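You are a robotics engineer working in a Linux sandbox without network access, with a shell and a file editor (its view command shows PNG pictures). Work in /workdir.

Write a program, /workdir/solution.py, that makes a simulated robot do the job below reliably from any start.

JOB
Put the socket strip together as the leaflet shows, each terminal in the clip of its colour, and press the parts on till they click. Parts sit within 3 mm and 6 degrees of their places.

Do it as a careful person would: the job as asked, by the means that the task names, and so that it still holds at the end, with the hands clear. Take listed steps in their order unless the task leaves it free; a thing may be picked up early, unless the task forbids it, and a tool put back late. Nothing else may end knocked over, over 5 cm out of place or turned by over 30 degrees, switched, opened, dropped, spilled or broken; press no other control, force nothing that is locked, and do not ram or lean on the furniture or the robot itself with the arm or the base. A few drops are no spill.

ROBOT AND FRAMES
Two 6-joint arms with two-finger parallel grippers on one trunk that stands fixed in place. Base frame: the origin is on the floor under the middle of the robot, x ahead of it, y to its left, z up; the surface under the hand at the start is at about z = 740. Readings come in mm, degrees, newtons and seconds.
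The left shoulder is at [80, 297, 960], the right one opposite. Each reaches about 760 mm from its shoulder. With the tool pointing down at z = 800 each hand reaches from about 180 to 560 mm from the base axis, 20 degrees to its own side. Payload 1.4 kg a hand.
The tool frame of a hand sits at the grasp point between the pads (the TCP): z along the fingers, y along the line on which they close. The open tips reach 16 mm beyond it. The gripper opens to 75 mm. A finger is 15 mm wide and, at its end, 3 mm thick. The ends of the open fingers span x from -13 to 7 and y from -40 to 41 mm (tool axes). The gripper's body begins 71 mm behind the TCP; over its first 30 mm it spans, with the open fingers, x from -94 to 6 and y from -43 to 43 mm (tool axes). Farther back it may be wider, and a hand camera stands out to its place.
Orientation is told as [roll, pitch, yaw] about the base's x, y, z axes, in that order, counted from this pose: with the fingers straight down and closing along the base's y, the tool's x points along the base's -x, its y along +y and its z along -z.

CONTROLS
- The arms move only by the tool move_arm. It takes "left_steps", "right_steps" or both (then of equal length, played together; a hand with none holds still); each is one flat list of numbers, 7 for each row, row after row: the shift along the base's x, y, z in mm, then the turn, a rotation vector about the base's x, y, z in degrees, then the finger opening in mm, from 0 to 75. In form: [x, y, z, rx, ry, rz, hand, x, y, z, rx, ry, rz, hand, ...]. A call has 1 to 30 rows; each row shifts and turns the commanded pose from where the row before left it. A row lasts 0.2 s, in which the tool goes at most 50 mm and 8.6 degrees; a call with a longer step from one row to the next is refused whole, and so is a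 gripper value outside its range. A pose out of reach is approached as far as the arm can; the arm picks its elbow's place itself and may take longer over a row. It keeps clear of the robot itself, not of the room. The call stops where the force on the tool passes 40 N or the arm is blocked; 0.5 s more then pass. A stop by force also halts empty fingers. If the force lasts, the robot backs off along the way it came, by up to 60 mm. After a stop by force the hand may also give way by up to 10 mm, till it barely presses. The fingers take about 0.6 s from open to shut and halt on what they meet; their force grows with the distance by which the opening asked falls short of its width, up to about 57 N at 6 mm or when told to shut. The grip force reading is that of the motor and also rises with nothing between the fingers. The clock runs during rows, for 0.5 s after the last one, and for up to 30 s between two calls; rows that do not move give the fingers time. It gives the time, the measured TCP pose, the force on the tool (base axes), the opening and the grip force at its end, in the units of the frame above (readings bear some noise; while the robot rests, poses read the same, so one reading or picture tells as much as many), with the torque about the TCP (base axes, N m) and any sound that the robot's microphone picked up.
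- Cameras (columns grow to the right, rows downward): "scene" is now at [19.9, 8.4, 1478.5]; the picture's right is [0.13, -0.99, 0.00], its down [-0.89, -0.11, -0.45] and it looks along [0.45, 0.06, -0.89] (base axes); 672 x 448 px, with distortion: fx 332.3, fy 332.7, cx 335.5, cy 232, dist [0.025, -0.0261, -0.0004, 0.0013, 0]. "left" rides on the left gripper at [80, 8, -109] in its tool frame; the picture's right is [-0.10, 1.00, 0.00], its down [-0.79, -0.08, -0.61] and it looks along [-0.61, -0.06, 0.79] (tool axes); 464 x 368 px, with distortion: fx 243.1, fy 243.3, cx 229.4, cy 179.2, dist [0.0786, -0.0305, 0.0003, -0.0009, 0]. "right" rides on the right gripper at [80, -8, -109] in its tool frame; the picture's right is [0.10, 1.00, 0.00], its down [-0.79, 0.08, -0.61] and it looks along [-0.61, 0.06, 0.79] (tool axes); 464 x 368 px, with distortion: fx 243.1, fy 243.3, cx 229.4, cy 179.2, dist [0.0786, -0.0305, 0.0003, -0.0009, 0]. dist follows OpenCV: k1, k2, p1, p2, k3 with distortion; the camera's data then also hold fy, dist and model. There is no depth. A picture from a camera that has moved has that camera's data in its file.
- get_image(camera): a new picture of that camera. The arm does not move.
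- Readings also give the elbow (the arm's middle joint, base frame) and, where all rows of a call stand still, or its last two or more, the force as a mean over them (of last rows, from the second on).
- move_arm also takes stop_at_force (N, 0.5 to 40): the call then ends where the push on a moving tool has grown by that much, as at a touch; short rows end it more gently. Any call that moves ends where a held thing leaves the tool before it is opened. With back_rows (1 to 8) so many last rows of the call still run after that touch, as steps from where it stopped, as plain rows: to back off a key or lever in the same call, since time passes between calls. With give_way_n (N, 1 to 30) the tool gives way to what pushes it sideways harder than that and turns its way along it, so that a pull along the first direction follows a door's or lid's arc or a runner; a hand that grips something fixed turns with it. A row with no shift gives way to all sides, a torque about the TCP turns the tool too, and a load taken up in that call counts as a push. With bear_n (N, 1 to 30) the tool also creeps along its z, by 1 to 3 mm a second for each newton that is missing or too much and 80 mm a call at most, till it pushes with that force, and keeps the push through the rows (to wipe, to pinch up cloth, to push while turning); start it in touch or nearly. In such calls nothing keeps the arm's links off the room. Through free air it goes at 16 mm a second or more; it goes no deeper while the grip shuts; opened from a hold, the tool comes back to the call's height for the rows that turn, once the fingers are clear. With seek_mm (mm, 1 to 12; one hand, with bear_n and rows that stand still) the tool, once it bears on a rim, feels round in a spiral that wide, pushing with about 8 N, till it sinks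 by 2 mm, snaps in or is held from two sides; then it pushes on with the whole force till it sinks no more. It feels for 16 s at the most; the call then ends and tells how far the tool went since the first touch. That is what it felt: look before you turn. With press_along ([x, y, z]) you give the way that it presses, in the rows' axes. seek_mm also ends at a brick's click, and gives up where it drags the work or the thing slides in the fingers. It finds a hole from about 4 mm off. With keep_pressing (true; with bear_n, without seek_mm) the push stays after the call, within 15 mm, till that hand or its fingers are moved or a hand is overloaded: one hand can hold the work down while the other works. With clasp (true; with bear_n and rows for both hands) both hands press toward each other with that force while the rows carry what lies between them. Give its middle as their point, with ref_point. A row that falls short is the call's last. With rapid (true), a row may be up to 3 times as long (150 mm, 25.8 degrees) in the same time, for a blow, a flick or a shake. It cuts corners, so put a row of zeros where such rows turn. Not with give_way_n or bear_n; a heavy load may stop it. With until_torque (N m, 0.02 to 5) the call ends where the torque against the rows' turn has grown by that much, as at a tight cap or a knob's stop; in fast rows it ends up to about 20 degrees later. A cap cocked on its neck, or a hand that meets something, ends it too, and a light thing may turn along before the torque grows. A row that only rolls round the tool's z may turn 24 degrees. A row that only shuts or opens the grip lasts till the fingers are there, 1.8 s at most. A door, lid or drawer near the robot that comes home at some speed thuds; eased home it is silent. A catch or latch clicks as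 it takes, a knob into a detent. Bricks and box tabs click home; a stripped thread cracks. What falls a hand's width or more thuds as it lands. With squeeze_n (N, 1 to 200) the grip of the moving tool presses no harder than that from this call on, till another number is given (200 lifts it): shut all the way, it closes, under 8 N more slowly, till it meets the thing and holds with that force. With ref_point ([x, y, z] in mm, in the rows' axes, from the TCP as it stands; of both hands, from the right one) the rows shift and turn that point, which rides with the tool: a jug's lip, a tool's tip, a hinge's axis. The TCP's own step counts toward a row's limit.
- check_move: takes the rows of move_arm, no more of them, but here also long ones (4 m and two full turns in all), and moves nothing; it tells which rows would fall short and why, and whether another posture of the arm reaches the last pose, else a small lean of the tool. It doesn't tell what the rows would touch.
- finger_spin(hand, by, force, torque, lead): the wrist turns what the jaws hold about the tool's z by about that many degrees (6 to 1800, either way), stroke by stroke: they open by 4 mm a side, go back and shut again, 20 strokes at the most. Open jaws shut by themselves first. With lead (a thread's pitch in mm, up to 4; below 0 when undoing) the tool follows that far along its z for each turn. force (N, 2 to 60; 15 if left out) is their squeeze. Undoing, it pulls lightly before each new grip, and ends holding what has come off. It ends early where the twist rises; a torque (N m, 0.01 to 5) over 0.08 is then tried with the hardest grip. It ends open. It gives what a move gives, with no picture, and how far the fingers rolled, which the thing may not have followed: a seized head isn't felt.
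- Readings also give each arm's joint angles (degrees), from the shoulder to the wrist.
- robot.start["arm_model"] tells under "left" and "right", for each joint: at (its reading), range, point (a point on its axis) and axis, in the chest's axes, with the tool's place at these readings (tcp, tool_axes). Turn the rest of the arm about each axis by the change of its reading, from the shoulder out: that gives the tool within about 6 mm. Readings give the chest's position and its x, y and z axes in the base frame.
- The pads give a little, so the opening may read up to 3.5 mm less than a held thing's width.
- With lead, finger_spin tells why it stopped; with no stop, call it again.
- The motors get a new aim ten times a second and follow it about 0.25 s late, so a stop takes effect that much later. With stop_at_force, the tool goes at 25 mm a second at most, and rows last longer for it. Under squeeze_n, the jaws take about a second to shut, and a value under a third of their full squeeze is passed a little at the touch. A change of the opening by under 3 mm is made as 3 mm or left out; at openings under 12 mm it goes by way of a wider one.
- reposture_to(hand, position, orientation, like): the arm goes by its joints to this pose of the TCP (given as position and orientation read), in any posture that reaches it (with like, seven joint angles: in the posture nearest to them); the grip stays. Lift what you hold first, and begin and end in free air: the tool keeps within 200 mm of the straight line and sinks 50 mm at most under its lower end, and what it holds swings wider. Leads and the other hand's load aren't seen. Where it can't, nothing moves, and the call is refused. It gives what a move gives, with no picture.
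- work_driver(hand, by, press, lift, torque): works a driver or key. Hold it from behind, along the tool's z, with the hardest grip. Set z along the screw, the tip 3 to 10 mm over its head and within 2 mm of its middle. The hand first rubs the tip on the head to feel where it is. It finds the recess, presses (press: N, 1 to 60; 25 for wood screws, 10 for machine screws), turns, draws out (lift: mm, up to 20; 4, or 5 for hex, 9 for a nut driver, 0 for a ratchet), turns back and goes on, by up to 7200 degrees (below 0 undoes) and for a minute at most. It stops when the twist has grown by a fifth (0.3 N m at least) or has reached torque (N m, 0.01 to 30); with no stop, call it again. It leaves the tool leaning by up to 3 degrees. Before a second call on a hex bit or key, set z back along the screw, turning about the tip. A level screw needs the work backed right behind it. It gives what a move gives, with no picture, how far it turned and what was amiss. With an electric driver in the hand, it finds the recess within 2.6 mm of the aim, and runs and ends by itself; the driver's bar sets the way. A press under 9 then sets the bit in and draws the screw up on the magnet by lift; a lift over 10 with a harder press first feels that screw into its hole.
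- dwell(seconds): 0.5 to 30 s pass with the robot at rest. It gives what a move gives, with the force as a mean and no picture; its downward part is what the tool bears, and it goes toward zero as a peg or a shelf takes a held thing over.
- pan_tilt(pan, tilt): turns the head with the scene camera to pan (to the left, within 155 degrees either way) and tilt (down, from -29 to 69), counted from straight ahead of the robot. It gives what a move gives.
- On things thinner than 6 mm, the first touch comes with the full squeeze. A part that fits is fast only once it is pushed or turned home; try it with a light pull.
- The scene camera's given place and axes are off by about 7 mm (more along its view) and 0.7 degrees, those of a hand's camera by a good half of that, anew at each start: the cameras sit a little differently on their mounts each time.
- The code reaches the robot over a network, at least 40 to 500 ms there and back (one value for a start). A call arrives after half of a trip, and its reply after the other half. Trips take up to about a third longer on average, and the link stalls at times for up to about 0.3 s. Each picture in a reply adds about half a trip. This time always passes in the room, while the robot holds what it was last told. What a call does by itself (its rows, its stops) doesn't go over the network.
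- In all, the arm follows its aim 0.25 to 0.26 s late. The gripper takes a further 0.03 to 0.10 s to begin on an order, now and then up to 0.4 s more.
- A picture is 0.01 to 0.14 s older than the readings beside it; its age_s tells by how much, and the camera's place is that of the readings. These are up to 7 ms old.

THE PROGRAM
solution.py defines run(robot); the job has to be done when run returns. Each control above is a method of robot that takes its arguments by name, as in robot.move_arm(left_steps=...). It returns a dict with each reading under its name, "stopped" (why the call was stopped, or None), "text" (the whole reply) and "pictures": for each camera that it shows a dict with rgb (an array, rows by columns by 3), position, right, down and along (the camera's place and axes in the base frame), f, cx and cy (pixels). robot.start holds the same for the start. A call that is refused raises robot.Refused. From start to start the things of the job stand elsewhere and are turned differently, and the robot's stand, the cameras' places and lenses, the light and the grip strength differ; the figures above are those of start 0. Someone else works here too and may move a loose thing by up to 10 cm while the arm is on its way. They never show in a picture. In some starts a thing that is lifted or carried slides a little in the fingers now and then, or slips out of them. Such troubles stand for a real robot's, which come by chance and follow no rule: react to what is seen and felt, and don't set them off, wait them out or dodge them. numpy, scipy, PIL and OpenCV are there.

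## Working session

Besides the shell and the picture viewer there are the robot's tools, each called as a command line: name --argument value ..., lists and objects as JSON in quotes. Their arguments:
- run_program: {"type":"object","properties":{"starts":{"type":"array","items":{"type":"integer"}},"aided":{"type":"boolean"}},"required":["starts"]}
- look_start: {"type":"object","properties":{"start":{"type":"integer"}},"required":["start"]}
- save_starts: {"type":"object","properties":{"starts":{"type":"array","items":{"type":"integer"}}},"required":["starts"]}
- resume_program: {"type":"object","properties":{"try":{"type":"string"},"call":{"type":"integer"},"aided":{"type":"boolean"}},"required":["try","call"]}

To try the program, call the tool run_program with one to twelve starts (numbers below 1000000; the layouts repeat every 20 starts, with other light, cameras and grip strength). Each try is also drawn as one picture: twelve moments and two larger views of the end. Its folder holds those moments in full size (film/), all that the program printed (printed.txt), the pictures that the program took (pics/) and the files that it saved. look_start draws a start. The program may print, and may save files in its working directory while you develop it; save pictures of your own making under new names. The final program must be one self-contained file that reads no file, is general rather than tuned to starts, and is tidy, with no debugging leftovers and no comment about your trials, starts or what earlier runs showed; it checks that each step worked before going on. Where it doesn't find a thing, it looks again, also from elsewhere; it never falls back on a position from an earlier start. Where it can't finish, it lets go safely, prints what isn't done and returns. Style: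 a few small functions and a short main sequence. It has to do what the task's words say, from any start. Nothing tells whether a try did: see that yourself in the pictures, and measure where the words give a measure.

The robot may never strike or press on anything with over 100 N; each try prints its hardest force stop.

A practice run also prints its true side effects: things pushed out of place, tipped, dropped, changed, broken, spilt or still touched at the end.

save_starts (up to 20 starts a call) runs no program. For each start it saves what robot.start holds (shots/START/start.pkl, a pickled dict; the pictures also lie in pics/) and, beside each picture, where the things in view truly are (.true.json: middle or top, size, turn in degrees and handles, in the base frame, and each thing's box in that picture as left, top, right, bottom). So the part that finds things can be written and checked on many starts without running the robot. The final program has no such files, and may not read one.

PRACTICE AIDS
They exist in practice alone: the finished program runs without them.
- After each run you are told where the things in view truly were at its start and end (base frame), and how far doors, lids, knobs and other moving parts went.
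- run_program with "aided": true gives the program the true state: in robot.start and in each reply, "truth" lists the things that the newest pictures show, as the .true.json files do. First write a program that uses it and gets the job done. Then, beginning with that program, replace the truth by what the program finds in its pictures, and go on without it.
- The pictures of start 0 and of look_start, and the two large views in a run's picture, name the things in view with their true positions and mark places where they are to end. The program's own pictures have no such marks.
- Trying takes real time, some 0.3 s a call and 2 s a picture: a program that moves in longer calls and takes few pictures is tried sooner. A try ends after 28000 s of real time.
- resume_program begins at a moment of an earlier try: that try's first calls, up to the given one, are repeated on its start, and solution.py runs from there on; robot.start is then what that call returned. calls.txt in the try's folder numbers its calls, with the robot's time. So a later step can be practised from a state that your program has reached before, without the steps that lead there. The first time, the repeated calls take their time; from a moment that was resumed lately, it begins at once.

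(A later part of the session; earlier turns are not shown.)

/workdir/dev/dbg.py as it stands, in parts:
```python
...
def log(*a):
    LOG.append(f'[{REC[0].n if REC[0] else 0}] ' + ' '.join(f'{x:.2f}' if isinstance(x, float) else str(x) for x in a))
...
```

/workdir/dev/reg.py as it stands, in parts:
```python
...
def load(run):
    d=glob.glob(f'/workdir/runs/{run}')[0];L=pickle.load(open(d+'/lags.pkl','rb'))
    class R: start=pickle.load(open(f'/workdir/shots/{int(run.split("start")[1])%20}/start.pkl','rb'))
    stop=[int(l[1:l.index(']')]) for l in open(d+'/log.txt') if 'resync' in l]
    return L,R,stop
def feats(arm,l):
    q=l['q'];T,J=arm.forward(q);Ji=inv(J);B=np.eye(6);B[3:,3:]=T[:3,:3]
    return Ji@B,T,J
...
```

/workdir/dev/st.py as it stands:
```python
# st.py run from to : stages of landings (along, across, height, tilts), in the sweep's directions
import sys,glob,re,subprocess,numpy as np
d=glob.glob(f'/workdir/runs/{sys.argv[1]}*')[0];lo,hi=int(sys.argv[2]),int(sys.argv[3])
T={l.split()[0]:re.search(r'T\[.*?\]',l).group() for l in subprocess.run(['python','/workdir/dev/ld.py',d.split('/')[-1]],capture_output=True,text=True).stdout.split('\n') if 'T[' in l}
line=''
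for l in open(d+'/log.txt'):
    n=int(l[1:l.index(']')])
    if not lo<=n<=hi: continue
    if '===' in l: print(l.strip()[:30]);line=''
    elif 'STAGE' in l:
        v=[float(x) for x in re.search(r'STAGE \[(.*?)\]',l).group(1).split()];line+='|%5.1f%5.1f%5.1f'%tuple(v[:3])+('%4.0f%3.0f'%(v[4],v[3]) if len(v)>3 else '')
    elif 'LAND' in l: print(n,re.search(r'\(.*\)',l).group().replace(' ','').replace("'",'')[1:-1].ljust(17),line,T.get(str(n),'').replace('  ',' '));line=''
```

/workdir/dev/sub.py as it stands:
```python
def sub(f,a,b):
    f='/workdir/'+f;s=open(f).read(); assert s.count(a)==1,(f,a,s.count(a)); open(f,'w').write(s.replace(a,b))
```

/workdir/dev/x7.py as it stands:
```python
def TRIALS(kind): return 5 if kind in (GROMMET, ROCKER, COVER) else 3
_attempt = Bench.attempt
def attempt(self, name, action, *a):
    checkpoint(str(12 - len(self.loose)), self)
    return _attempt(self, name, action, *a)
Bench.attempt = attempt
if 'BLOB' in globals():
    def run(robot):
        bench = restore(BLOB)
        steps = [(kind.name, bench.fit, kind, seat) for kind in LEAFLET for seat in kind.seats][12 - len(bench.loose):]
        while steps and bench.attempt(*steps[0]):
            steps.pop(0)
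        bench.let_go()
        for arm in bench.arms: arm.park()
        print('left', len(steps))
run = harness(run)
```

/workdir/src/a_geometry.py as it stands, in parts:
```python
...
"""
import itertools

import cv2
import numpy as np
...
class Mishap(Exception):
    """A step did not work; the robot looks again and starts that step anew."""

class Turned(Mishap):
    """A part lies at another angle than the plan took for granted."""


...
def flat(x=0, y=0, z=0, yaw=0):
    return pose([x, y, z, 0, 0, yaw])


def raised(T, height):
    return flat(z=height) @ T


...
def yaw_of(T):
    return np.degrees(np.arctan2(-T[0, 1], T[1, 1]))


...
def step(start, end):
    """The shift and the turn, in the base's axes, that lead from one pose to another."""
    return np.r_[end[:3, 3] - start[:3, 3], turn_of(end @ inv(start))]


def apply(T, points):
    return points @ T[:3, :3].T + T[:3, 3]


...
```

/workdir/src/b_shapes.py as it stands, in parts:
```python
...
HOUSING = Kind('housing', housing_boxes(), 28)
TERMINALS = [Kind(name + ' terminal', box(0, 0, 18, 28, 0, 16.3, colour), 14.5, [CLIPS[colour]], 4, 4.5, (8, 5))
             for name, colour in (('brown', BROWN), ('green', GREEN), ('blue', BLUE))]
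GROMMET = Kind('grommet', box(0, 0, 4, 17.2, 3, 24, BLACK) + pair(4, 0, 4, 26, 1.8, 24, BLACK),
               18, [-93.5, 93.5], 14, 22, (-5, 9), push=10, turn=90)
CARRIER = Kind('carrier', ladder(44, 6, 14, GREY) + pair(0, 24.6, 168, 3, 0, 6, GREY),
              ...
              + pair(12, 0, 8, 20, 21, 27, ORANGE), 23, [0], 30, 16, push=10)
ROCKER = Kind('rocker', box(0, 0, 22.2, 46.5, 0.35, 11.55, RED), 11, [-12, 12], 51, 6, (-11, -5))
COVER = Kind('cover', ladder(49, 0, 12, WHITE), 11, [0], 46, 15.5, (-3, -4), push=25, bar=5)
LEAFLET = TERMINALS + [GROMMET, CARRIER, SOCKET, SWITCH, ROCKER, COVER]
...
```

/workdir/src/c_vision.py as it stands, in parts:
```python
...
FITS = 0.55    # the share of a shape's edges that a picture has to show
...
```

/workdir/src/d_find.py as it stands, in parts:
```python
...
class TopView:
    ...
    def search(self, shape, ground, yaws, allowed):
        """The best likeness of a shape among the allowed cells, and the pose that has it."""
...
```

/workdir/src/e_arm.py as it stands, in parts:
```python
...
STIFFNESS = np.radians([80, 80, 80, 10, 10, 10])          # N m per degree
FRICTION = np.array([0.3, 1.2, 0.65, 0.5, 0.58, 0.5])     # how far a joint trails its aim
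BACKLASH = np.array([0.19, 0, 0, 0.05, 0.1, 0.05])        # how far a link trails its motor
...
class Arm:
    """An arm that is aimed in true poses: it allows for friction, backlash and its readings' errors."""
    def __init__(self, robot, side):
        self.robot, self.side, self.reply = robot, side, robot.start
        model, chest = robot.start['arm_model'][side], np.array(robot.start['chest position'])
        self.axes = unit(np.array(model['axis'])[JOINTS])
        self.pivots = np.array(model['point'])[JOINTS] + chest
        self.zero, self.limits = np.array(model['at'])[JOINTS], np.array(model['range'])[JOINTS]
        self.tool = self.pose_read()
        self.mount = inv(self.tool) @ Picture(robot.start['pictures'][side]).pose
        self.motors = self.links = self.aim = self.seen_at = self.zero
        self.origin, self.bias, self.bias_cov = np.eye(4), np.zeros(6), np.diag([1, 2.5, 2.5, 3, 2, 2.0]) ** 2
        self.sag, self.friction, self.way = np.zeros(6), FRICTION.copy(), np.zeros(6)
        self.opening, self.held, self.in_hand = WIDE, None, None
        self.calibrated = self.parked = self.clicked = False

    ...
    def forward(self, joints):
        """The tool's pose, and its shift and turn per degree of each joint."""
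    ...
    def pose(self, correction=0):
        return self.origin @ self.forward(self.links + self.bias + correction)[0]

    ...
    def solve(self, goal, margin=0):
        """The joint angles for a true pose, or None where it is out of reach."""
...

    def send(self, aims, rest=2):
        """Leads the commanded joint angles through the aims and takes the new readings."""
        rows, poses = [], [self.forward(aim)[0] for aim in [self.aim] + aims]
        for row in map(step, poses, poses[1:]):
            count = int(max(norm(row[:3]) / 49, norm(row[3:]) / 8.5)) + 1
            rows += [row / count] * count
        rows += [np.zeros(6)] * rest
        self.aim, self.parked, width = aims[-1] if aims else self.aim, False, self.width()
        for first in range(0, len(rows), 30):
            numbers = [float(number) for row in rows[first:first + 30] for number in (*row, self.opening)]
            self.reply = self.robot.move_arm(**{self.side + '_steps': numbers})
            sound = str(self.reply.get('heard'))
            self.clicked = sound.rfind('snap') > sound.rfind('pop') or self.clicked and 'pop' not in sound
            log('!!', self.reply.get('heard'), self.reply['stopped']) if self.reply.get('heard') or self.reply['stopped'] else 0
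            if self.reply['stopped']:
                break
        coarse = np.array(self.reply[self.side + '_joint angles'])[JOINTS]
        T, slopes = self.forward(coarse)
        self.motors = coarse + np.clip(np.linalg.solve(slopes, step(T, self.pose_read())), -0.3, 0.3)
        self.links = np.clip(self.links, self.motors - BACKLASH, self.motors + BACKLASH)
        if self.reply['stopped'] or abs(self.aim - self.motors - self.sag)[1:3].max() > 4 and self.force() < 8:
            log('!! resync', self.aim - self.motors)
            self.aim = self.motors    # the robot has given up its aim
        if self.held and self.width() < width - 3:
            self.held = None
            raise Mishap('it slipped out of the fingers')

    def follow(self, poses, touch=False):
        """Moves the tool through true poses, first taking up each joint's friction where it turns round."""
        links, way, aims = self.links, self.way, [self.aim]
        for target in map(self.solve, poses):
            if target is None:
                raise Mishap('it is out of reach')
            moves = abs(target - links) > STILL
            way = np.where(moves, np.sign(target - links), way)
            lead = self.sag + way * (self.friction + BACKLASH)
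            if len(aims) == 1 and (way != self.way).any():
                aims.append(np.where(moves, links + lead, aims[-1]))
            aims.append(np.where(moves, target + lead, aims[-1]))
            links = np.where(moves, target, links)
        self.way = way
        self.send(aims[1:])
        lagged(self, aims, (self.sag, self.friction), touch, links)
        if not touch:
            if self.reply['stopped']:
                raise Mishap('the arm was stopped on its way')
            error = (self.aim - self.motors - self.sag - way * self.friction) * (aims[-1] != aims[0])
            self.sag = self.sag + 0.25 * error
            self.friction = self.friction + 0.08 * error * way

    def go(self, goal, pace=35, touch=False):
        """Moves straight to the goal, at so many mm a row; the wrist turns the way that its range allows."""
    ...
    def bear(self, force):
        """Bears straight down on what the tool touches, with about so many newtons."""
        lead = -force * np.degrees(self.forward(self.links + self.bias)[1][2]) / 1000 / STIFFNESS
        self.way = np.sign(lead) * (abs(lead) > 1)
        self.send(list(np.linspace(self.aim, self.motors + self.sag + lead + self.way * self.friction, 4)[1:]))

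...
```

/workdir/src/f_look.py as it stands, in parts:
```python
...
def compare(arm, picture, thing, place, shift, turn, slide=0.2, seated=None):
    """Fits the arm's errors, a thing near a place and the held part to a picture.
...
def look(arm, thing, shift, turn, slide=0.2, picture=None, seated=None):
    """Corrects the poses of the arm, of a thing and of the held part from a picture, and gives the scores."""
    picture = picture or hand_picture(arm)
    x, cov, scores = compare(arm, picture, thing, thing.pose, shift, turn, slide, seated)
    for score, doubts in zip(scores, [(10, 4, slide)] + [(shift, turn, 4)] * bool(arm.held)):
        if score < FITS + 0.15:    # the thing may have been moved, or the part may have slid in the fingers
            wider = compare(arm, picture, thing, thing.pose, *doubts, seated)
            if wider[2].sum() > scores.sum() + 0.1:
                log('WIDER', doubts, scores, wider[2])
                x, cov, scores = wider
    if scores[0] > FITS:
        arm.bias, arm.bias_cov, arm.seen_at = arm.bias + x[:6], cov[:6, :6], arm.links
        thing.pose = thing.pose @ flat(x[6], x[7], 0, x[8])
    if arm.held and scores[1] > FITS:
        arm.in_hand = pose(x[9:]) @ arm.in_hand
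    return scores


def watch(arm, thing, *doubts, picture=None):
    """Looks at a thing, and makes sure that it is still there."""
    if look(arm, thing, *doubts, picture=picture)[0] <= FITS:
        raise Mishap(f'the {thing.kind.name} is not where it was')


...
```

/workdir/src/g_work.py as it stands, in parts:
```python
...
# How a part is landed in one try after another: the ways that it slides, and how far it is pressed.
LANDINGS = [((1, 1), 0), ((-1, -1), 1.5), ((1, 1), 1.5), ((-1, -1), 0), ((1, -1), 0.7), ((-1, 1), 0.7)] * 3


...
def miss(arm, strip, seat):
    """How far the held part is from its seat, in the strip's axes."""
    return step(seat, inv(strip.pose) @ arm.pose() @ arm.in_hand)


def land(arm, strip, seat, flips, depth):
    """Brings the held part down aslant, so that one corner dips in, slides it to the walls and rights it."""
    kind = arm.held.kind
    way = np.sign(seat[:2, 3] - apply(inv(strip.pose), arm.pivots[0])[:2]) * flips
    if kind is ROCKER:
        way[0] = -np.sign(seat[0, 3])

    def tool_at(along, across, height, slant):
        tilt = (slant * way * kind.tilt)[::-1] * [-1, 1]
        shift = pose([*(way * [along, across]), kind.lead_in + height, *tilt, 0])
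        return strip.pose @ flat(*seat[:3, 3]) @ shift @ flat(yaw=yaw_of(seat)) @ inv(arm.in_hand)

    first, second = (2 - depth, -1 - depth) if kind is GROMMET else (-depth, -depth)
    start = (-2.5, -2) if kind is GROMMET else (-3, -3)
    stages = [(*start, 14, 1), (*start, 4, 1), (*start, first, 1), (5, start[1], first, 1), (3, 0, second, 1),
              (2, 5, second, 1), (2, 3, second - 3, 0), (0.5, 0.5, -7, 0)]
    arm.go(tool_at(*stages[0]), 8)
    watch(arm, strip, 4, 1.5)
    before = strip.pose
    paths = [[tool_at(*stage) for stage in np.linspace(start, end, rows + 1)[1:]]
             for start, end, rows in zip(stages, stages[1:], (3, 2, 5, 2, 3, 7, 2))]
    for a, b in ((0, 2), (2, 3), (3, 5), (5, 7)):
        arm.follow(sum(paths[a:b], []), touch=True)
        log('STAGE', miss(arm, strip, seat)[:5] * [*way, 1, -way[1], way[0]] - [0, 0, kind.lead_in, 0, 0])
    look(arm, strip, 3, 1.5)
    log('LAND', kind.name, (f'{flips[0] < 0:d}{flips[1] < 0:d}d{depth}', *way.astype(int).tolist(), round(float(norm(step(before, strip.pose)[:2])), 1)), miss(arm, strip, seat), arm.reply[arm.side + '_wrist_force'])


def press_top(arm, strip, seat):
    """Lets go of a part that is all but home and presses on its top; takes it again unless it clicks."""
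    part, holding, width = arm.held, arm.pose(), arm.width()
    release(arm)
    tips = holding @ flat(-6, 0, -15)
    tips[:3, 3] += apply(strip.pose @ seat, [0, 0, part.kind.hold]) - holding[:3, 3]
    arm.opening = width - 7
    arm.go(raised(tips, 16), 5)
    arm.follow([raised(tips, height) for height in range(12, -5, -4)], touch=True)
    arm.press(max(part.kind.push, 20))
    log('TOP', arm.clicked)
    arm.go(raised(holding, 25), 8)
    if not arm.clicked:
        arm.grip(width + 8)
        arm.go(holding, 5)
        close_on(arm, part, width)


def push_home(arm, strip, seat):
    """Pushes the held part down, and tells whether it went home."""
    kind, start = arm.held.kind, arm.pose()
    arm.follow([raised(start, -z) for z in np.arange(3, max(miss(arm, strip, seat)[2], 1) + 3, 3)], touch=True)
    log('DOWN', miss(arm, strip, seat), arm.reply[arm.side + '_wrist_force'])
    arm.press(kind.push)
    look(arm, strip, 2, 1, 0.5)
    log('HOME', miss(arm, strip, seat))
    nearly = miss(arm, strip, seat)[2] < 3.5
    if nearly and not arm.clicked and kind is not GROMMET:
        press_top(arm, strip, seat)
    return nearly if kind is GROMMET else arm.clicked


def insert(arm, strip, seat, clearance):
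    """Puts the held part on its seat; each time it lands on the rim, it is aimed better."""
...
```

```bash
cd /workdir; cat runs/027_start3/log.txt | cut -c1-160
```

```text
[3] init +++--- r [ 0.08 -0.22 -0.37 -0.01  0.05  0.33] e [-1.24 -2.3  -3.41 -0.4   0.36  0.25] q [50. 71. 48.] 9.00
[4] fast tilt ++-+++ r [ 0.24  0.29 -0.59  0.04 -0.13 -0.28] e [ 0.42 -2.88  0.07 -0.3   0.1  -0.52] q [65. 40. 76.] 11.10
[5]      down +++--- r [ 0.19 -0.18  0.28 -0.13  0.22  0.09] e [ 0.9  -0.43 -0.35  0.14  0.18 -0.1 ] q [66. 42. 73.] 13.30
[6] fast back --+--- r [-0.2  -0.87  0.5  -0.49 -0.11  0.18] e [-1.93 -0.28 -4.81 -0.71  0.46  0.35] q [51. 70. 48.] 15.40
[7] fast tilt ++-+++ r [-0.06  0.21 -0.51  0.16 -0.11 -0.21] e [-1.19 -0.92 -0.46 -0.16  0.02 -0.16] q [55. 59. 60.] 17.40
[8]      down -++--- r [-0.12 -0.14  0.34 -0.32  0.22  0.08] e [-0.79  0.82  0.26  0.04  0.24  0.17] q [56. 60. 57.] 19.70
[9] fast back --+--- r [-0.12 -0.33 -0.4   0.25 -0.08 -0.  ] e [-1.92 -0.99 -4.31 -0.4   0.26  0.1 ] q [50. 71. 48.] 21.70
[10] creep [-0.03 -0.07  0.1  -0.1  -0.07 -0.02]
[11] slow tilt ++-+++ r [ 0.04  0.54 -1.1   0.51 -0.27 -0.49] e [-0.39 -1.72 -0.05 -0.25 -0.14 -0.53] q [65. 40. 75.] 28.90
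[12]      down +++--- r [ 0.05  0.    0.24 -0.2   0.15  0.05] e [0.14 0.23 1.05 0.14 0.08 0.  ] q [66. 42. 73.] 31.20
[13] slow back --+--- r [-0.35 -0.39 -0.29  0.13  0.    0.08] e [-3.53  0.41 -4.41 -0.4   0.36  0.43] q [50. 71. 48.] 35.70
[14] slow tilt ++-+++ r [-0.08 -0.17  0.3  -0.49 -0.16 -0.21] e [-0.89 -0.62  0.04 -0.36  0.12 -0.15] q [55. 59. 60.] 40.30
[15]      down -++--- r [-0.18 -0.2   0.3  -0.22  0.23  0.12] e [-0.8   0.95 -0.44  0.04  0.24  0.22] q [56. 60. 57.] 42.60
[16] slow back --+--- r [-0.37 -0.31 -0.34  0.42 -0.05 -0.08] e [-2.93  1.31 -3.91 -0.2   0.17  0.17] q [50. 71. 47.] 47.10
[17] creep [-0.02 -0.02 -0.02  0.04 -0.   -0.02]
[18] ease tilt ++-+++ r [ 0.08  0.32 -0.69  0.14 -0.12 -0.14] e [-0.23 -2.07 -0.11 -0.26  0.07 -0.22] q [65. 40. 76.] 53.40
[19]      down +++--+ r [-0.09  0.1  -0.76  0.66 -0.06 -0.23] e [-0.82  0.07 -2.46 -0.06 -0.03 -0.11] q [66. 43. 72.] 55.70
[20] ease back --+--- r [-0.35 -0.75  0.11 -0.06 -0.11  0.08] e [-3.13  0.71 -5.51 -0.6   0.36  0.42] q [51. 71. 48.] 59.40
[21] ease tilt ++-+++ r [ 0.03  0.11 -0.51  0.09 -0.02 -0.16] e [-0.99 -1.62 -0.96 -0.16  0.22 -0.14] q [55. 59. 60.] 63.10
[22]      down +++-++ r [-0.05  0.33 -0.74  0.53 -0.18 -0.58] e [-0.95 -0.55 -0.55  0.06 -0.11 -0.47] q [56. 61. 57.] 65.40
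[23] ease back --+--- r [-0.46 -0.45 -0.3   0.21 -0.21 -0.21] e [-4.33  0.61 -5.11 -0.6   0.36  0.12] q [51. 71. 48.] 69.10
[24] creep [ 0.   -0.1   0.15 -0.11  0.07  0.01]
[25] fast tilt ++-+++ r [ 0.02 -0.13 -0.29 -0.11 -0.18 -0.09] e [-0.88 -2.   -2.01 -0.53  0.22 -0.11] q [66. 39. 76.] 73.80
[26]      down +++--+ r [-0.08  0.09 -1.12  0.69  0.32 -0.16] e [-2.64 -0.35 -3.99 -0.05  0.48 -0.08] q [66. 43. 72.] 76.10
[27] fast back --+--- r [-0.47 -0.4  -0.08  0.   -0.23 -0.06] e [-3.43  1.11 -3.51 -0.5   0.17  0.37] q [50. 71. 48.] 78.10
[28] fast tilt ++-+++ r [-0.27  0.21 -0.5   0.36 -0.09 -0.53] e [-2.19  0.98 -0.46  0.04 -0.08 -0.26] q [55. 59. 60.] 80.20
[29]      down -++--- r [-0.33  0.18 -0.45  0.44  0.17 -0.13] e [-2.19  1.82 -0.64  0.24  0.04  0.16] q [56. 61. 57.] 82.40
[30] fast back --+--- r [-0.34 -0.35 -0.34  0.42 -0.15 -0.35] e [-2.73  0.81 -4.21 -0.3   0.17 -0.03] q [50. 71. 47.] 84.50
[31] creep [-0.02 -0.05  0.12 -0.03 -0.04 -0.21]
[32] ease tilt ++-+++ r [-0.18  0.63 -1.49  0.63 -0.27 -0.21] e [-1.94 -1.43 -0.95 -0.37 -0.03 -0.03] q [65. 40. 75.] 90.80
[33]      down -++--- r [-0.26  0.11 -0.52  0.24 -0.13 -0.  ] e [-1.29 -0.24 -1.21 -0.22  0.01  0.14] q [66. 42. 72.] 93.10
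[34] ease back --+--- r [-0.47 -0.41 -0.3   0.02 -0.11  0.06] e [-4.63  0.61 -4.61 -0.61  0.36  0.52] q [50. 71. 48.] 96.80
[35] ease tilt ++-+++ r [-0.16  0.15 -0.72  0.38 -0.18 -0.25] e [-1.69 -0.62 -1.46 -0.16  0.02 -0.06] q [55. 60. 60.] 100.50
[36]      down -++--- r [-0.22 -0.19  0.06  0.    0.21 -0.02] e [-1.4   1.05 -1.34  0.04  0.24  0.14] q [56. 61. 57.] 102.80
[37] ease back --+--- r [-0.55 -0.2  -0.9   0.96 -0.35 -0.18] e [-4.23  1.21 -5.61 -0.4  -0.03  0.22] q [50. 72. 47.] 106.50
[38] creep [-0.03 -0.03  0.02  0.01 -0.   -0.03]
```

```bash
cd /workdir; cat > dev/kf.py <<'E'
import sys;sys.path.insert(0,'/workdir/dev');from reg import *
D=[]
for run in sys.argv[1:]:
    L,R,stop=load(run)
    for side in ('left','right'):
        arm=Arm(R,side);S=[]
        for l in L:
            if l['side']==side:
                F,T,J=feats(arm,l);S.append(dict(l,F=F,J=J,reset=any(l['n']-2<=s<=l['n'] for s in stop)))
        if len(S)>20: D.append(S)
F0=np.array([0.22,1.35,0.72,0.62,0.65,0.58])
def score(E):
    E=np.array(E);n=norm(E,axis=1);return 'mean %.2f p90 %.2f'%(np.minimum(n,8).mean(),np.percentile(n,90)),np.sqrt((np.minimum(E**2,25)).mean(0)).round(2)
def simple(g=0.25,gf=0.08,cart=False,load=0,sag0=0,rev=False):
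    E=[]
    for S in D:
        off=np.zeros(6);fr=F0.copy();prev=S[0]['q'];lw=np.zeros(6)
        for l in S:
            sc=np.ones(6);sc[1]=1-load+load*abs(l['J'][2,1])/7.6
            sag=(l['F']@off if cart else off)+sag0*np.array([0,-0.25,0.3,-0.5,0,0])
            if not l['touch']:
                e=np.clip((l['lag']-sag-l['way']*fr*sc)*l['moved'],-3,3)
                if abs(l['q']-prev)[0]<8 : E.append((l['J']@e)[:3])
                off=off+g*(inv(l['F'])@e if cart else e);fr=fr+gf*e*l['way']*((l['way']!=lw) if rev else 1);lw=l['way']
            prev=l['q']
    return score(E)
def kf(qt=0.4,qr=0.08,r=0.12,load=0.75,qf=0.002,qs=0.004,rt=0.5):
    E=[]
    for S in D:
        x=np.r_[np.zeros(6),F0,np.zeros(6)];P=np.diag(np.r_[[2]*3,[.5]*3,0.2*F0,[.3]*6]**2);prev=S[0]['q']
        for l in S:
            sc=np.ones(6);sc[1]=1-load+load*abs(l['J'][2,1])/7.6;d=abs(l['q']-prev).max()
            P=P+np.diag(np.r_[[qt]*3,[qr]*3,qf*d*F0,[qs*d]*6]**2)
            if l['reset']: P[:6,:6]+=np.diag([10]*3+[2]*3)**2
            if not l['touch']:
                m=l['moved'];H=np.hstack([l['F'],np.diag(l['way']*sc),np.eye(6)])
                e=np.clip((l['lag']-H@x)*m,-3,3)
                if abs(l['q']-prev)[0]<8: E.append((l['J']@e)[:3])
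                H=H[m];Rm=(np.diag(r*np.array([.5,1,1,1,1,1]))**2+l['F']@np.diag([rt]*3+[0]*3)**2@l['F'].T)[np.ix_(m,m)]
                K=P@H.T@inv(H@P@H.T+Rm);x=x+K@e[m];P=P-K@H@P
            prev=l['q']
    return score(E)
print('now',simple())
for g in (0.25,0.5,0.7):
  for cart in (0,1):
    print(g,cart,simple(g,0.08,cart),'load',simple(g,0.08,cart,0.75),'rev',simple(g,0.12,cart,0.75,0,True),'sag0',simple(g,0.12,cart,0.75,1,True)[0])
for kw in ({},{'qt':0.2},{'qt':0.8},{'qr':0.03},{'qr':0.2},{'r':0.25},{'load':0},{'qf':0.0005},{'qs':0.0},{'rt':1}): print(kw,kf(**kw))
E
python dev/kf.py 025_start3 025_start4
```

```text
now ('mean 2.91 p90 5.35', array([  1.93,   1.56,   2.15]))
0.25 0 ('mean 2.91 p90 5.35', array([  1.93,   1.56,   2.15])) load ('mean 2.79 p90 5.25', array([  1.90,   1.58,   1.98])) rev ('mean 2.80 p90 5.22', array([  1.97,   1.54,   1.98])) sag0 mean 2.80 p90 5.22
0.25 1 ('mean 2.50 p90 4.48', array([  1.44,   1.41,   2.03])) load ('mean 2.37 p90 4.02', array([  1.40,   1.43,   1.82])) rev ('mean 2.45 p90 4.24', array([  1.49,   1.42,   1.92])) sag0 mean 2.41 p90 4.22
0.5 0 ('mean 2.89 p90 5.49', array([  1.86,   1.55,   2.21])) load ('mean 2.75 p90 5.07', array([  1.81,   1.57,   2.04])) rev ('mean 2.78 p90 5.30', array([  1.91,   1.52,   2.05])) sag0 mean 2.79 p90 5.33
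0.5 1 ('mean 2.64 p90 4.75', array([  1.54,   1.47,   2.12])) load ('mean 2.45 p90 4.44', array([  1.48,   1.48,   1.88])) rev ('mean 2.55 p90 4.65', array([  1.56,   1.47,   2.00])) sag0 mean 2.51 p90 4.74
0.7 0 ('mean 2.98 p90 5.95', array([  1.92,   1.63,   2.27])) load ('mean 2.83 p90 5.50', array([  1.86,   1.66,   2.12])) rev ('mean 2.86 p90 5.47', array([  1.95,   1.59,   2.10])) sag0 mean 2.86 p90 5.47
0.7 1 ('mean 2.81 p90 5.01', array([  1.66,   1.56,   2.21])) load ('mean 2.57 p90 4.85', array([  1.60,   1.58,   1.95])) rev ('mean 2.67 p90 5.09', array([  1.65,   1.57,   2.07])) sag0 mean 2.64 p90 5.16
{} ('mean 2.43 p90 4.41', array([  1.53,   1.56,   1.77]))
{'qt': 0.2} ('mean 2.42 p90 4.29', array([  1.52,   1.54,   1.77]))
{'qt': 0.8} ('mean 2.47 p90 4.52', array([  1.56,   1.60,   1.78]))
{'qr': 0.03} ('mean 2.44 p90 4.49', array([  1.55,   1.56,   1.78]))
{'qr': 0.2} ('mean 2.42 p90 4.34', array([  1.55,   1.54,   1.75]))
{'r': 0.25} ('mean 2.31 p90 4.15', array([  1.46,   1.46,   1.70]))
{'load': 0} ('mean 2.62 p90 4.71', array([  1.57,   1.56,   2.01]))
{'qf': 0.0005} ('mean 2.40 p90 4.38', array([  1.54,   1.55,   1.73]))
{'qs': 0.0} ('mean 2.29 p90 4.12', array([  1.43,   1.43,   1.71]))
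{'rt': 1} ('mean 2.38 p90 4.29', array([  1.50,   1.53,   1.72]))
```

```bash
cd /workdir; python dev/st.py 025_start4 199 630;  python dev/st.py 025_start3 303 460; grep "=== fit grom" runs/025*/log.txt
```

```text
[199] === fit grommet left 3.0
218 00d0,1,1,1.1      | -1.3  0.3  3.8  -5  9|  1.7 -2.5  1.3  -5  9|  0.8 -1.5 -2.5  -5 10|  0.6  2.6 -5.2  -0 -0 T[ -0.4  0.1 16.0]
226 11d1.5,-1,-1,1.7  | -2.4 -2.5  1.7  -5  9|  1.9 -2.0  2.7  -5  9|  1.3  2.7  0.3  -5  9|  1.2  4.4 -9.2  -0 -0 T[ -0.0  0.4 12.0]
234 00d1.5,1,1,2.0    | -1.2 -1.1  2.5  -5  9|  0.7 -3.1  0.1  -4  9|  1.7  1.1 -3.3  -5 10|  1.1  2.8 -5.0  -0 -0 T[ -0.4  0.1 15.0]
242 11d0,-1,-1,1.8    | -3.2 -1.1  4.3  -5  9|  2.8 -2.0  5.3  -5  9|  2.4 -0.2  2.8  -5 10|  1.0 -1.1  2.7  -1  1 T[ -1.7  4.2 24.0]
250 01d0.7,1,-1,3.9   | -2.5 -1.7  4.0  -5  9|  2.2 -5.7  4.6  -4 10|  3.0 -5.0  4.9  -5 11|  4.1 -0.3 -9.0  -1  0 T[ -0.9  0.9 11.0]
258 10d0.7,-1,1,2.7   | -1.2 -3.5  4.7  -5  9|  1.1 -1.2  2.7  -4  9|  2.1  1.4 -2.9  -5  9|  2.2  1.6 -7.1  -0 -0 T[ 0.5 -0.8 14.0]
[267] === fit grommet left 5.2
284 00d0,1,1,0.7      | -1.9  1.4  4.2  -6  9|  1.2  0.4  1.9  -4  9|  4.5  3.3  4.0  -5  9|  3.6  9.1  2.4  -1 -1 T[ 2.9  8.0 24.0]
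292 11d1.5,-1,-1,1.4  | -3.6 -1.7  2.5  -5  9|  1.9 -3.3 -0.0  -5  9|  0.4 -1.1 -0.5  -5  9| -1.4  0.1 -1.0   0  0 T[ 0.8  3.5 22.0]
300 00d1.5,1,1,1.8    | -0.3  0.1  5.7  -5  9|  2.9  0.9  3.2  -5  9|  1.2  1.3 -1.5  -5 10|  0.7  3.6 -9.1   0  0 T[ -0.0  0.0 12.0]
308 11d0,-1,-1,1.4    |  1.6  1.0 -3.8  -6  8|  1.6 -0.5  1.2  -5  9|  0.2 -0.1  0.2  -5  9|  0.6  2.1 -5.0  -0 -0 T[ 0.9  1.2 17.0]
316 01d0.7,1,-1,5.0   |  1.1 -2.8  3.8  -5  9|  1.3 -3.1  1.9  -5  9|  1.4  1.4 -0.9  -5  9|  5.8 -0.1 -4.4  -1  0 T[ -0.9 -0.2 18.0]
[327] === fit grommet left 5.1
344 00d0,1,1,1.1      | -3.8 -1.0  4.2  -5  9|  2.8  0.8  2.0  -5  9|  2.0  2.0  2.2  -5  9|  1.2  1.7  0.7  -0  0 T[ -0.0  0.0 19.0]
352 11d1.5,-1,-1,0.7  | -3.5 -4.5  6.0  -5  9|  2.4 -2.0  0.2  -5  9|  1.2 -0.6 -0.1  -4 10|  0.2  0.2 -0.2   0  0 T[ -0.1  2.3 22.0]
360 00d1.5,1,1,1.6    | -3.2  1.8  5.0  -5  9|  0.7 -1.4  0.8  -5  9|  1.5 -0.2 -2.3  -5 10| -1.1  2.8 -8.2   0  0 T[ 0.4 -0.7 12.0]
368 11d0,-1,-1,1.5    | -2.3 -2.9  3.6  -5  9|  2.7  0.1  0.8  -5  9|  1.6 -0.3  1.4  -5  9|  1.5  2.9 -7.0  -0 -0 T[ -0.0  0.0 15.0]
376 01d0.7,1,-1,7.8   | -5.6  2.4  1.2  -4  8| -1.9 -1.6  0.1  -4  9|  0.2  4.8 -2.0  -4  9|  2.0  1.4 -6.3  -0  0 T[ -8.5 -3.6 15.0]
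[387] === fit grommet left 4.7
404 00d0,1,1,0.6      |  1.6  1.6  6.6  -6  8|  2.6  1.5  5.1  -5  9|  5.9  3.7  5.8  -5  9|  4.9  5.9  3.6  -1 -1 T[ 6.2  5.9 24.0]
412 11d1.5,-1,-1,0.4  | -2.7 -2.9  1.4  -5  9|  1.2 -1.1  0.3  -5  9|  0.6  0.2 -0.1  -5  9| -0.3  0.5 -0.1  -0 -0 T[ -0.1  2.3 22.0]
420 00d1.5,1,1,0.4    | -0.7  1.6  5.0  -6  9|  0.7  2.2  4.3  -5  9|  1.6  2.2  4.2  -5  9|  0.2  4.1  1.5  -0 -0 T[ 0.4  3.8 22.0]
428 11d0,-1,-1,1.3    | -3.1 -2.4  2.5  -5  9|  1.9 -1.4  2.0  -5  9|  1.4  1.3  1.0  -4  9|  0.9  3.0 -0.5   0 -0 T[ -0.5  1.4 22.0]
436 01d0.7,1,-1,3.7   | -3.2 -2.6  4.1  -5  9|  1.7 -4.4  1.5  -5  9|  0.3 -0.0 -0.3  -5 10|  4.4  0.8 -5.8  -1  0 T[ -0.9  0.5 16.0]
[447] === fit grommet left 4.7
464 00d0,1,1,2.4      | -3.1 -0.1  4.2  -5  9|  1.4  3.1  2.5  -5  9|  3.5  4.6  2.3  -5  9|  2.9  5.9  1.4  -1 -0 T[ 0.4  3.8 22.0]
472 11d1.5,-1,-1,1.2  | -4.0 -2.1  1.5  -5  9| -2.8 -2.8  2.2  -4  9| -2.6 -2.0  1.8  -4  9| -3.6 -1.2  2.1   0  0 T[ 2.2  4.5 24.0]
480 00d1.5,1,1,4.1    | -2.0  1.1  2.6  -5  9|  0.9  1.9  2.3  -4  9|  6.4  4.7  2.4  -5  9|  4.9  4.9  1.3  -1 -0 T[ -0.0  2.9 22.0]
488 11d0,-1,-1,1.0    | -2.0 -1.7  1.4  -5  9|  0.1 -1.6  0.9  -4  9| -0.5 -1.5  1.1  -4  9| -1.1 -0.7  0.5   0  1 T[ -0.4  4.2 22.0]
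496 01d0.7,1,-1,5.0   | -4.2  0.0  3.2  -4  8| -2.0 -1.6  3.3  -5  9| -1.2 -1.4  4.2  -5 10|  3.9  0.2  1.9  -1  1 T[ -2.7  1.3 24.0]
[507] === fit grommet left 4.9
526 00d0,1,1,1.2      | -1.4  3.5  4.9  -5  8|  1.7  2.9  2.8  -5  9|  2.9  5.4  2.3  -5  9|  1.9  5.8  1.4  -0 -0 T[ 0.8  6.3 22.0]
534 11d1.5,-1,-1,1.1  | -1.0 -4.6  0.4  -5  9| -0.5 -5.2  1.1  -4  9| -0.7 -4.6  0.8  -4 10| -1.6 -4.2  0.0   1  1 T[ 0.3  7.6 22.0]
542 00d1.5,1,1,2.1    | -1.4  1.8  4.3  -6  9| -0.4  2.0  2.5  -4  9|  2.3  4.0  2.6  -5  9|  2.4  9.4  1.6  -0 -1 T[ 0.0  7.3 22.0]
550 11d0,-1,-1,1.1    | -1.9 -4.1  2.3  -5  9|  1.0 -3.5  0.7  -4  9|  1.2 -2.5  0.6  -5 10| -0.0 -1.8 -0.2   0  0 T[ -0.4  4.2 22.0]
558 01d0.7,1,-1,8.3   | -6.9  1.4 -1.9  -4  8| -3.0 -1.6  0.2  -5  9| -3.0  3.3 -3.5  -4  9|  1.9  0.2 -5.2  -1  0 T[ -9.8 -1.9 17.0]
[569] === fit grommet left 4.9
590 00d0,1,1,2.6      | -1.9  0.0  4.3  -5  9|  3.1  3.0  2.6  -5  9|  4.5  3.2  2.7  -5 10|  3.1  7.2  1.5  -1 -1 T[ 0.5  6.0 22.0]
598 11d1.5,-1,-1,1.6  | -5.7 -5.1  6.3  -4  9|  0.3 -4.9  1.3  -5  9|  0.2 -4.8  0.9  -4 10| -1.4 -2.9  0.2   0  0 T[ -0.6  8.1 22.0]
606 00d1.5,1,1,3.3    | -1.7 -2.2  0.9  -5  9|  4.0  1.4  0.2  -5  9|  5.9  3.0  0.4  -5  9|  1.8  4.2-10.1  -0  0 T[ -1.4 -1.4 10.0]
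614 11d0,-1,-1,1.0    | -3.7 -2.7  1.7  -5  9|  1.0 -3.1  0.8  -5  9|  1.4 -2.9  0.7  -5 10|  0.1 -1.8  0.2   0  0 T[ -0.3  4.8 22.0]
622 01d0.7,1,-1,10.0  | -7.8  1.2 -3.9  -4  8| -1.2 -2.9  2.5  -5  9| -3.4  5.2 -4.4  -5  9|  1.5  2.6 -9.1  -0  0 T[-12.6 -4.2 12.0]
[303] === fit grommet left 5.0
320 00d0,1,1,0.9      | -0.6 -0.3  3.5  -5  9|  0.8  0.2  1.0  -4  9|  2.6  2.2  3.4  -5 10| -0.6  2.2-10.1   0  0 T[ 0.6 -0.1  9.0]
328 11d1.5,-1,-1,1.4  | -3.0 -2.5 -0.0  -5  9|  2.3 -1.9 -0.5  -5  9|  2.0 -1.6 -0.3  -5 10|  0.5  1.4 -2.0   0 -0 T[ 0.5  2.9 22.0]
336 00d1.5,1,1,3.3    | -2.4 -1.8  2.0  -5  9|  1.7  0.4  0.0  -4  9|  4.3  3.6 -1.9  -5  9|  3.6  7.1  1.9  -1 -1 T[ -0.6  3.2 22.0]
344 11d0,-1,-1,1.6    | -1.6 -1.6 -1.7  -5  9|  1.4 -0.9 -0.3  -4  9|  1.4 -0.8 -0.3  -5 10|  0.5  2.9 -1.9  -0  0 T[ -0.5  2.2 22.0]
352 01d0.7,1,-1,6.1   | -4.3  3.0  1.7  -5  8|  0.0 -3.0  2.5  -5  9|  0.3 -2.8  3.8  -5 10|  4.6 -2.5  0.6  -1  1 T[ -2.4 -1.8 24.0]
[363] === fit grommet left 5.7
380 00d0,1,1,4.1      | -1.6  1.4  4.1  -5  9|  4.1  2.3  6.0  -5  9|  6.0  6.3  4.4  -6  9|  1.6  3.8 -7.3  -0 -0 T[ 7.5  2.5 12.0]
388 11d1.5,-1,-1,1.4  | -2.7 -4.3  1.9  -5  9|  2.7 -2.1 -0.1  -5  9|  2.3 -0.0 -0.9  -5 10|  0.5 -1.9 -1.3   0  0 T[ 0.4  5.3 23.0]
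396 00d1.5,1,1,1.1    | -1.0  1.8  5.8  -5  9|  0.6  1.4  3.0  -4  9|  2.4  3.8 -0.2  -5  9| -0.1  3.3 -9.1   0 -0 T[ 0.5 -1.4 10.0]
404 11d0,-1,-1,0.9    | -1.1 -0.3  1.7  -6  9|  1.3 -1.2 -0.2  -5  9|  1.5  0.4 -0.2  -5 10|  0.2  1.2 -1.5  -0  0 T[ 0.5  2.3 22.0]
412 01d0.7,1,-1,4.1   | -1.6 -1.2  2.4  -5  9|  2.4 -3.4  2.6  -5  9|  2.2 -3.1  3.6  -5 10|  6.2 -1.8  0.4  -1  1 T[ 1.6  1.0 23.0]
420 10d0.7,-1,1,3.2   | -5.8  2.0  7.5  -5  8| -3.0  1.7  4.6  -3  7| -3.3  2.6  2.8  -4  8|  0.6  3.2  2.2   0 -1 T[ 3.5  3.1 24.0]
428 00d0,1,1,1.9      |  1.3  2.3  3.5  -6  8|  2.0  2.7  4.3  -6  8|  1.6  3.4  3.8  -5  8|  0.7  5.2  2.7  -1 -2 T[ 2.5  3.7 23.0]
436 11d1.5,-1,-1,1.4  | -0.1 -3.0 -1.9  -6  9| -0.5 -3.1 -0.2  -4 10| -0.4 -3.3 -0.5  -4 11| -1.3 -2.2 -1.8   1  1 T[ -0.5  3.6 21.0]
444 00d1.5,1,1,0.9    | -3.2  0.1  3.1  -5  9| -0.6  1.1  1.2  -4  9|  0.7  2.2  0.9  -5  9|  0.1  3.6  0.6   0 -1 T[ 0.4  3.3 22.0]
452 11d0,-1,-1,3.9    | -0.8  0.2 -4.2  -5  9|  3.4 -0.5 -5.1  -5  9|  4.4  1.2 -5.4  -5  9|  4.7  4.7-12.4  -1 -1 T[ 0.6 -0.7 10.0]
runs/025_start3/log.txt:[229] === fit grommet left 3.00 [ -0. -15.  -0.] [ -0.  -15.    0.8]
runs/025_start3/log.txt:[303] === fit grommet left 5.04 [ -0. -15.  -0.] [  0.   -15.    -3.41]
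runs/025_start3/log.txt:[363] === fit grommet left 5.77 [ -0. -20.   0.] [ -0. -20.   0.]
runs/025_start4/log.txt:[199] === fit grommet left 3.00 [ -0. -15.  -0.] [  0.   -15.    29.17]
runs/025_start4/log.txt:[267] === fit grommet left 5.20 [ -0. -15.  -0.] [ -0.   -15.    25.71]
runs/025_start4/log.txt:[327] === fit grommet left 5.15 [ -0. -15.  -0.] [  0. -15.  24.]
runs/025_start4/log.txt:[387] === fit grommet left 4.72 [ -0. -15.  -0.] [  0. -15.  24.]
runs/025_start4/log.txt:[447] === fit grommet left 4.72 [ -0. -15.  -0.] [  0. -15.  24.]
runs/025_start4/log.txt:[507] === fit grommet left 4.99 [ -0. -15.  -0.] [  0. -15.  24.]
runs/025_start4/log.txt:[569] === fit grommet left 4.91 [ -0. -15.  -0.] [  0. -15.  24.]
```

```bash
cd /workdir; for r in 023_start14 023_start5 024_start1 024_start7 025_start3 025_start4; do python dev/ld.py $r; done | python -c "
import sys,re,collections
D=collections.defaultdict(list)
for l in sys.stdin:
    if '===' in l: k=l.split()[3];k='terminal' if k in('brown','green','blue') else k
    elif 'T[' in l and 'HOME' not in l:
        e=float(re.search(r'est \[(.*?)\]',l).group(1).split()[2]);t=float(re.search(r'T\[(.*?)\]',l).group(1).split()[2]);D[k,t].append(e)
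for k in sorted(D):
    if k[0] in('terminal','carrier','rocker','cover') or k[1]>17: v=sorted(D[k]);print(k,len(v),v[0],v[len(v)//10],v[len(v)//2],v[-1-len(v)//10],v[-1])
"
```

```text
('carrier', 1.0) 19 0.2 0.6 2.2 3.4 3.5
('carrier', 4.0) 1 4.3 4.3 4.3 4.3 4.3
('carrier', 5.0) 1 3.9 3.9 3.9 3.9 3.9
('carrier', 6.0) 1 6.0 6.0 6.0 6.0 6.0
('cover', 8.0) 2 4.8 4.8 9.3 9.3 9.3
('cover', 9.0) 2 9.8 9.8 10.5 10.5 10.5
('cover', 10.0) 2 11.1 11.1 11.3 11.3 11.3
('cover', 11.0) 1 12.0 12.0 12.0 12.0 12.0
('cover', 12.0) 1 13.6 13.6 13.6 13.6 13.6
('cover', 13.0) 4 13.1 13.1 13.7 15.0 15.0
('cover', 14.0) 2 13.7 13.7 14.3 14.3 14.3
('cover', 16.0) 3 16.0 16.0 17.1 17.7 17.7
('cover', 17.0) 3 14.8 14.8 15.2 17.8 17.8
('grommet', 18.0) 1 18.1 18.1 18.1 18.1 18.1
('grommet', 19.0) 3 20.4 20.4 20.7 21.0 21.0
('grommet', 20.0) 1 21.6 21.6 21.6 21.6 21.6
('grommet', 21.0) 8 22.1 22.1 22.9 23.7 23.7
('grommet', 22.0) 84 22.1 22.6 23.4 24.0 24.1
('grommet', 23.0) 32 23.1 24.0 24.7 25.4 25.9
('grommet', 24.0) 27 24.1 24.5 25.2 25.6 25.6
('rocker', 1.0) 12 0.6 0.7 1.4 1.6 1.8
('rocker', 2.0) 4 2.4 2.4 3.2 3.2 3.2
('rocker', 3.0) 3 -0.1 -0.1 2.5 3.4 3.4
('rocker', 4.0) 1 3.7 3.7 3.7 3.7 3.7
('rocker', 5.0) 15 4.4 4.6 5.4 6.3 6.3
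('rocker', 6.0) 44 5.1 5.3 5.7 7.0 7.3
('rocker', 7.0) 9 6.2 6.2 7.3 8.2 8.2
('rocker', 12.0) 2 11.6 11.6 12.1 12.1 12.1
('terminal', 1.0) 53 -2.6 0.6 1.4 1.8 2.5
('terminal', 2.0) 1 1.3 1.3 1.3 1.3 1.3
('terminal', 4.0) 6 3.6 3.6 5.0 5.7 5.7
('terminal', 5.0) 43 3.5 4.0 4.6 5.6 5.9
```

```bash
cd /workdir; python - <<'E'
exec(open('dev/sub.py').read())
f='src/e_arm.py'
sub(f,"FRICTION = np.array([0.3, 1.2, 0.65, 0.5, 0.58, 0.5])     # how far a joint trails its aim","FRICTION = np.array([0.22, 1.35, 0.7, 0.6, 0.63, 0.56])   # how far a joint trails its aim")
sub(f,"self.sag, self.friction, self.way = np.zeros(6), FRICTION.copy(), np.zeros(6)","self.friction, self.way = FRICTION, np.zeros(6)")
sub(f,"abs(self.aim - self.motors - self.sag)[1:3]","abs(self.aim - self.motors)[1:3]")
sub(f,'''    def send(self, aims, rest=2):''','''    def trail(self, joints):
        """How far each joint trails its aim; the shoulder's friction grows with the reach."""
        reach = np.degrees(abs(self.forward(joints)[1][2, 1]))
        return self.friction * [1, 0.25 + reach / 580, 1, 1, 1, 1]

    def send(self, aims, rest=2):''')
sub(f,"raise Mishap('it is out of reach')","raise TooFar('it is out of reach')")
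sub(f,"lead = self.sag + way * (self.friction + BACKLASH)","lead = way * (self.trail(target) + BACKLASH)")
sub(f,"(self.sag, self.friction)","self.friction")
sub(f,'''            error = (self.aim - self.motors - self.sag - way * self.friction) * (aims[-1] != aims[0])
            self.sag = self.sag + 0.25 * error
            self.friction = self.friction + 0.08 * error * way
''','''            error = (self.aim - self.motors - way * self.trail(links)) * (aims[-1] != aims[0])
            self.aim = self.aim - 0.3 * error
            self.friction = np.clip(self.friction + 0.06 * error * way, 0.6 * FRICTION, 1.4 * FRICTION)
''')
sub(f,"self.motors + self.sag + lead + self.way * self.friction","self.motors + lead + self.way * self.trail(self.links)")
sub('src/a_geometry.py','''class Turned(Mishap):''','''class TooFar(Mishap):
    """A pose is out of the arm's reach."""


class Turned(Mishap):''')
sub('src/f_look.py','''    for score, doubts in zip(scores, [(10, 4, slide)] + [(shift, turn, 4)] * bool(arm.held)):
        if score < FITS + 0.15:    # the thing may have been moved, or the part may have slid in the fingers
            wider = compare(arm, picture, thing, thing.pose, *doubts, seated)
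            if wider[2].sum() > scores.sum() + 0.1:
                log('WIDER', doubts, scores, wider[2])
                x, cov, scores = wider
''','''    moved = [((10, 4, slide), 0.1)] * int(scores[0] < 0.7)
    slid = [((shift, turn, 4), 0.25)] * int(bool(arm.held) and slide > 0.3 and scores[1] < 0.45)
    for doubts, margin in moved + slid:
        wider = compare(arm, picture, thing, thing.pose, *doubts, seated)
        if wider[2].sum() > scores.sum() + margin:
            log('WIDER', doubts, scores, wider[2])
            x, cov, scores = wider
''')
sub('src/b_shapes.py',"46, 15.5, (-3, -4)","46, 14.5, (-3, -4)")
sub('src/b_shapes.py',"(-5, 9), push=10","(-8, 7), push=10")
sub('src/b_shapes.py',"4.5, (8, 5))","4.5, (7, 4.5))")
sub('src/b_shapes.py',"(-11, -5))","(-9, -5))")
s=open('src/g_work.py').read()
a=s.index('def land(');b=s.index('def press_top(')
s=s[:a]+'''def land(arm, strip, seat, flips, depth):
    """Brings the held part down aslant, so that one corner dips in, slides it to the walls and rights it."""
    kind = arm.held.kind
    way = np.sign(seat[:2, 3] - apply(inv(strip.pose), arm.pivots[0])[:2]) * flips
    if kind is ROCKER:
        way[0] = -np.sign(seat[0, 3])

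    def tool_at(stage):
        tilt = (stage[3:5] * way * kind.tilt)[::-1] * [-1, 1]
        shift = pose([*(stage[:2] * way), kind.lead_in + stage[2] - depth, *tilt, 0])
        return strip.pose @ flat(*seat[:3, 3]) @ shift @ flat(yaw=yaw_of(seat)) @ inv(arm.in_hand)

    stages = STRADDLE if kind is GROMMET else SCOOP
    arm.go(tool_at(stages[0]), 8)
    watch(arm, strip, 4, 1.5, 0.4)
    before = strip.pose
    arm.go(tool_at(stages[1]), 3)
    log('STAGE', miss(arm, strip, seat)[:5] * [*way, 1, -way[1], way[0]] - [0, 0, kind.lead_in, 0, 0])
    paths = [[tool_at(stage) for stage in np.linspace(start, end, int(end[5]) + 1)[1:]] for start, end in zip(stages[1:], stages[2:])]
    if any(arm.solve(T) is None for T in sum(paths, [])):
        raise TooFar('far')
    for a, b in ((0, 2), (2, len(paths) - 2), (len(paths) - 2, 9)):
        arm.follow(sum(paths[a:b], []), touch=True)
        log('STAGE', miss(arm, strip, seat)[:5] * [*way, 1, -way[1], way[0]] - [0, 0, kind.lead_in, 0, 0])
    look(arm, strip, 3, 1.5)
    log('LAND', kind.name, (f'{flips[0] < 0:d}{flips[1] < 0:d}d{depth}', *way.astype(int).tolist(), round(float(norm(step(before, strip.pose)[:2])), 1)), miss(arm, strip, seat), arm.reply[arm.side + '_wrist_force'])
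    return miss(arm, strip, seat)[2] < kind.lead_in - 1.8


'''+s[b:]
open('src/g_work.py','w').write(s)
f='src/g_work.py'
sub(f,'''LANDINGS = [((1, 1), 0), ((-1, -1), 1.5), ((1, 1), 1.5), ((-1, -1), 0), ((1, -1), 0.7), ((-1, 1), 0.7)] * 3
''','''LANDINGS = list(zip([(1, 1), (1, -1), (1, 1), (-1, 1), (1, -1), (-1, -1)] * 3, [1.5, 1.5, 2.5, 1.5, 0.5] * 4))

# The stages of a landing: shift along and across the strip, height, slant along and across, and rows to get there.
SCOOP = np.array([(-4, -4, 17, 1, 1, 0), (-4, -4, 8, 1, 1, 0), (-4, -4, 0, 1, 1, 3), (5, -4, 0, 1, 1, 5),
                  (2, 5, 0, 1, 1, 5), (3, 5, -2, 0, 0, 11), (0.5, 0.5, -5.5, 0, 0, 3)])
STRADDLE = np.array([(-3.5, -4, 17, 1, 0, 0), (-3.5, -4, 9, 1, 0, 0), (-3.5, -4, 2, 1, 0, 3), (4, -4, 2, 1, 0, 5),
                     (0, -4, 0, 0, 1, 8), (0, 5, -1, 0, 1, 5), (0, 5, -3, 0, 0, 8), (0, 0.5, -5.5, 0, 0, 3)])
''')
sub(f,'''        land(arm, strip, seat, flips, depth)
        if count >= TRIALS(kind) and miss(arm, strip, seat)[2] < kind.lead_in - 1.5 and push_home(arm, strip, seat):
            break
        arm.go(raised(arm.pose(), max(kind.lead_in + 4 - miss(arm, strip, seat)[2], 4)), 5, touch=True)
''','''        with suppress(TooFar):
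            if land(arm, strip, seat, flips, depth) and count >= TRIALS(kind) and push_home(arm, strip, seat):
                break
        arm.go(raised(arm.pose(), max(kind.lead_in + 9 - miss(arm, strip, seat)[2], 1)), 6, touch=True)
''')
sub(f,"nearly = miss(arm, strip, seat)[2] < 3.5","nearly = miss(arm, strip, seat)[2] < min(3.5, kind.lead_in - 1.8)")
sub('src/a_geometry.py',"import itertools\n","import itertools\nfrom contextlib import suppress\n")
E
sed -i '1s/.*/def TRIALS(kind): return 4 if kind in (GROMMET, ROCKER) else 1/' dev/x7.py; dev/build.sh x7.py; grep -n "sag" src/*
```

```text
(no output)
```

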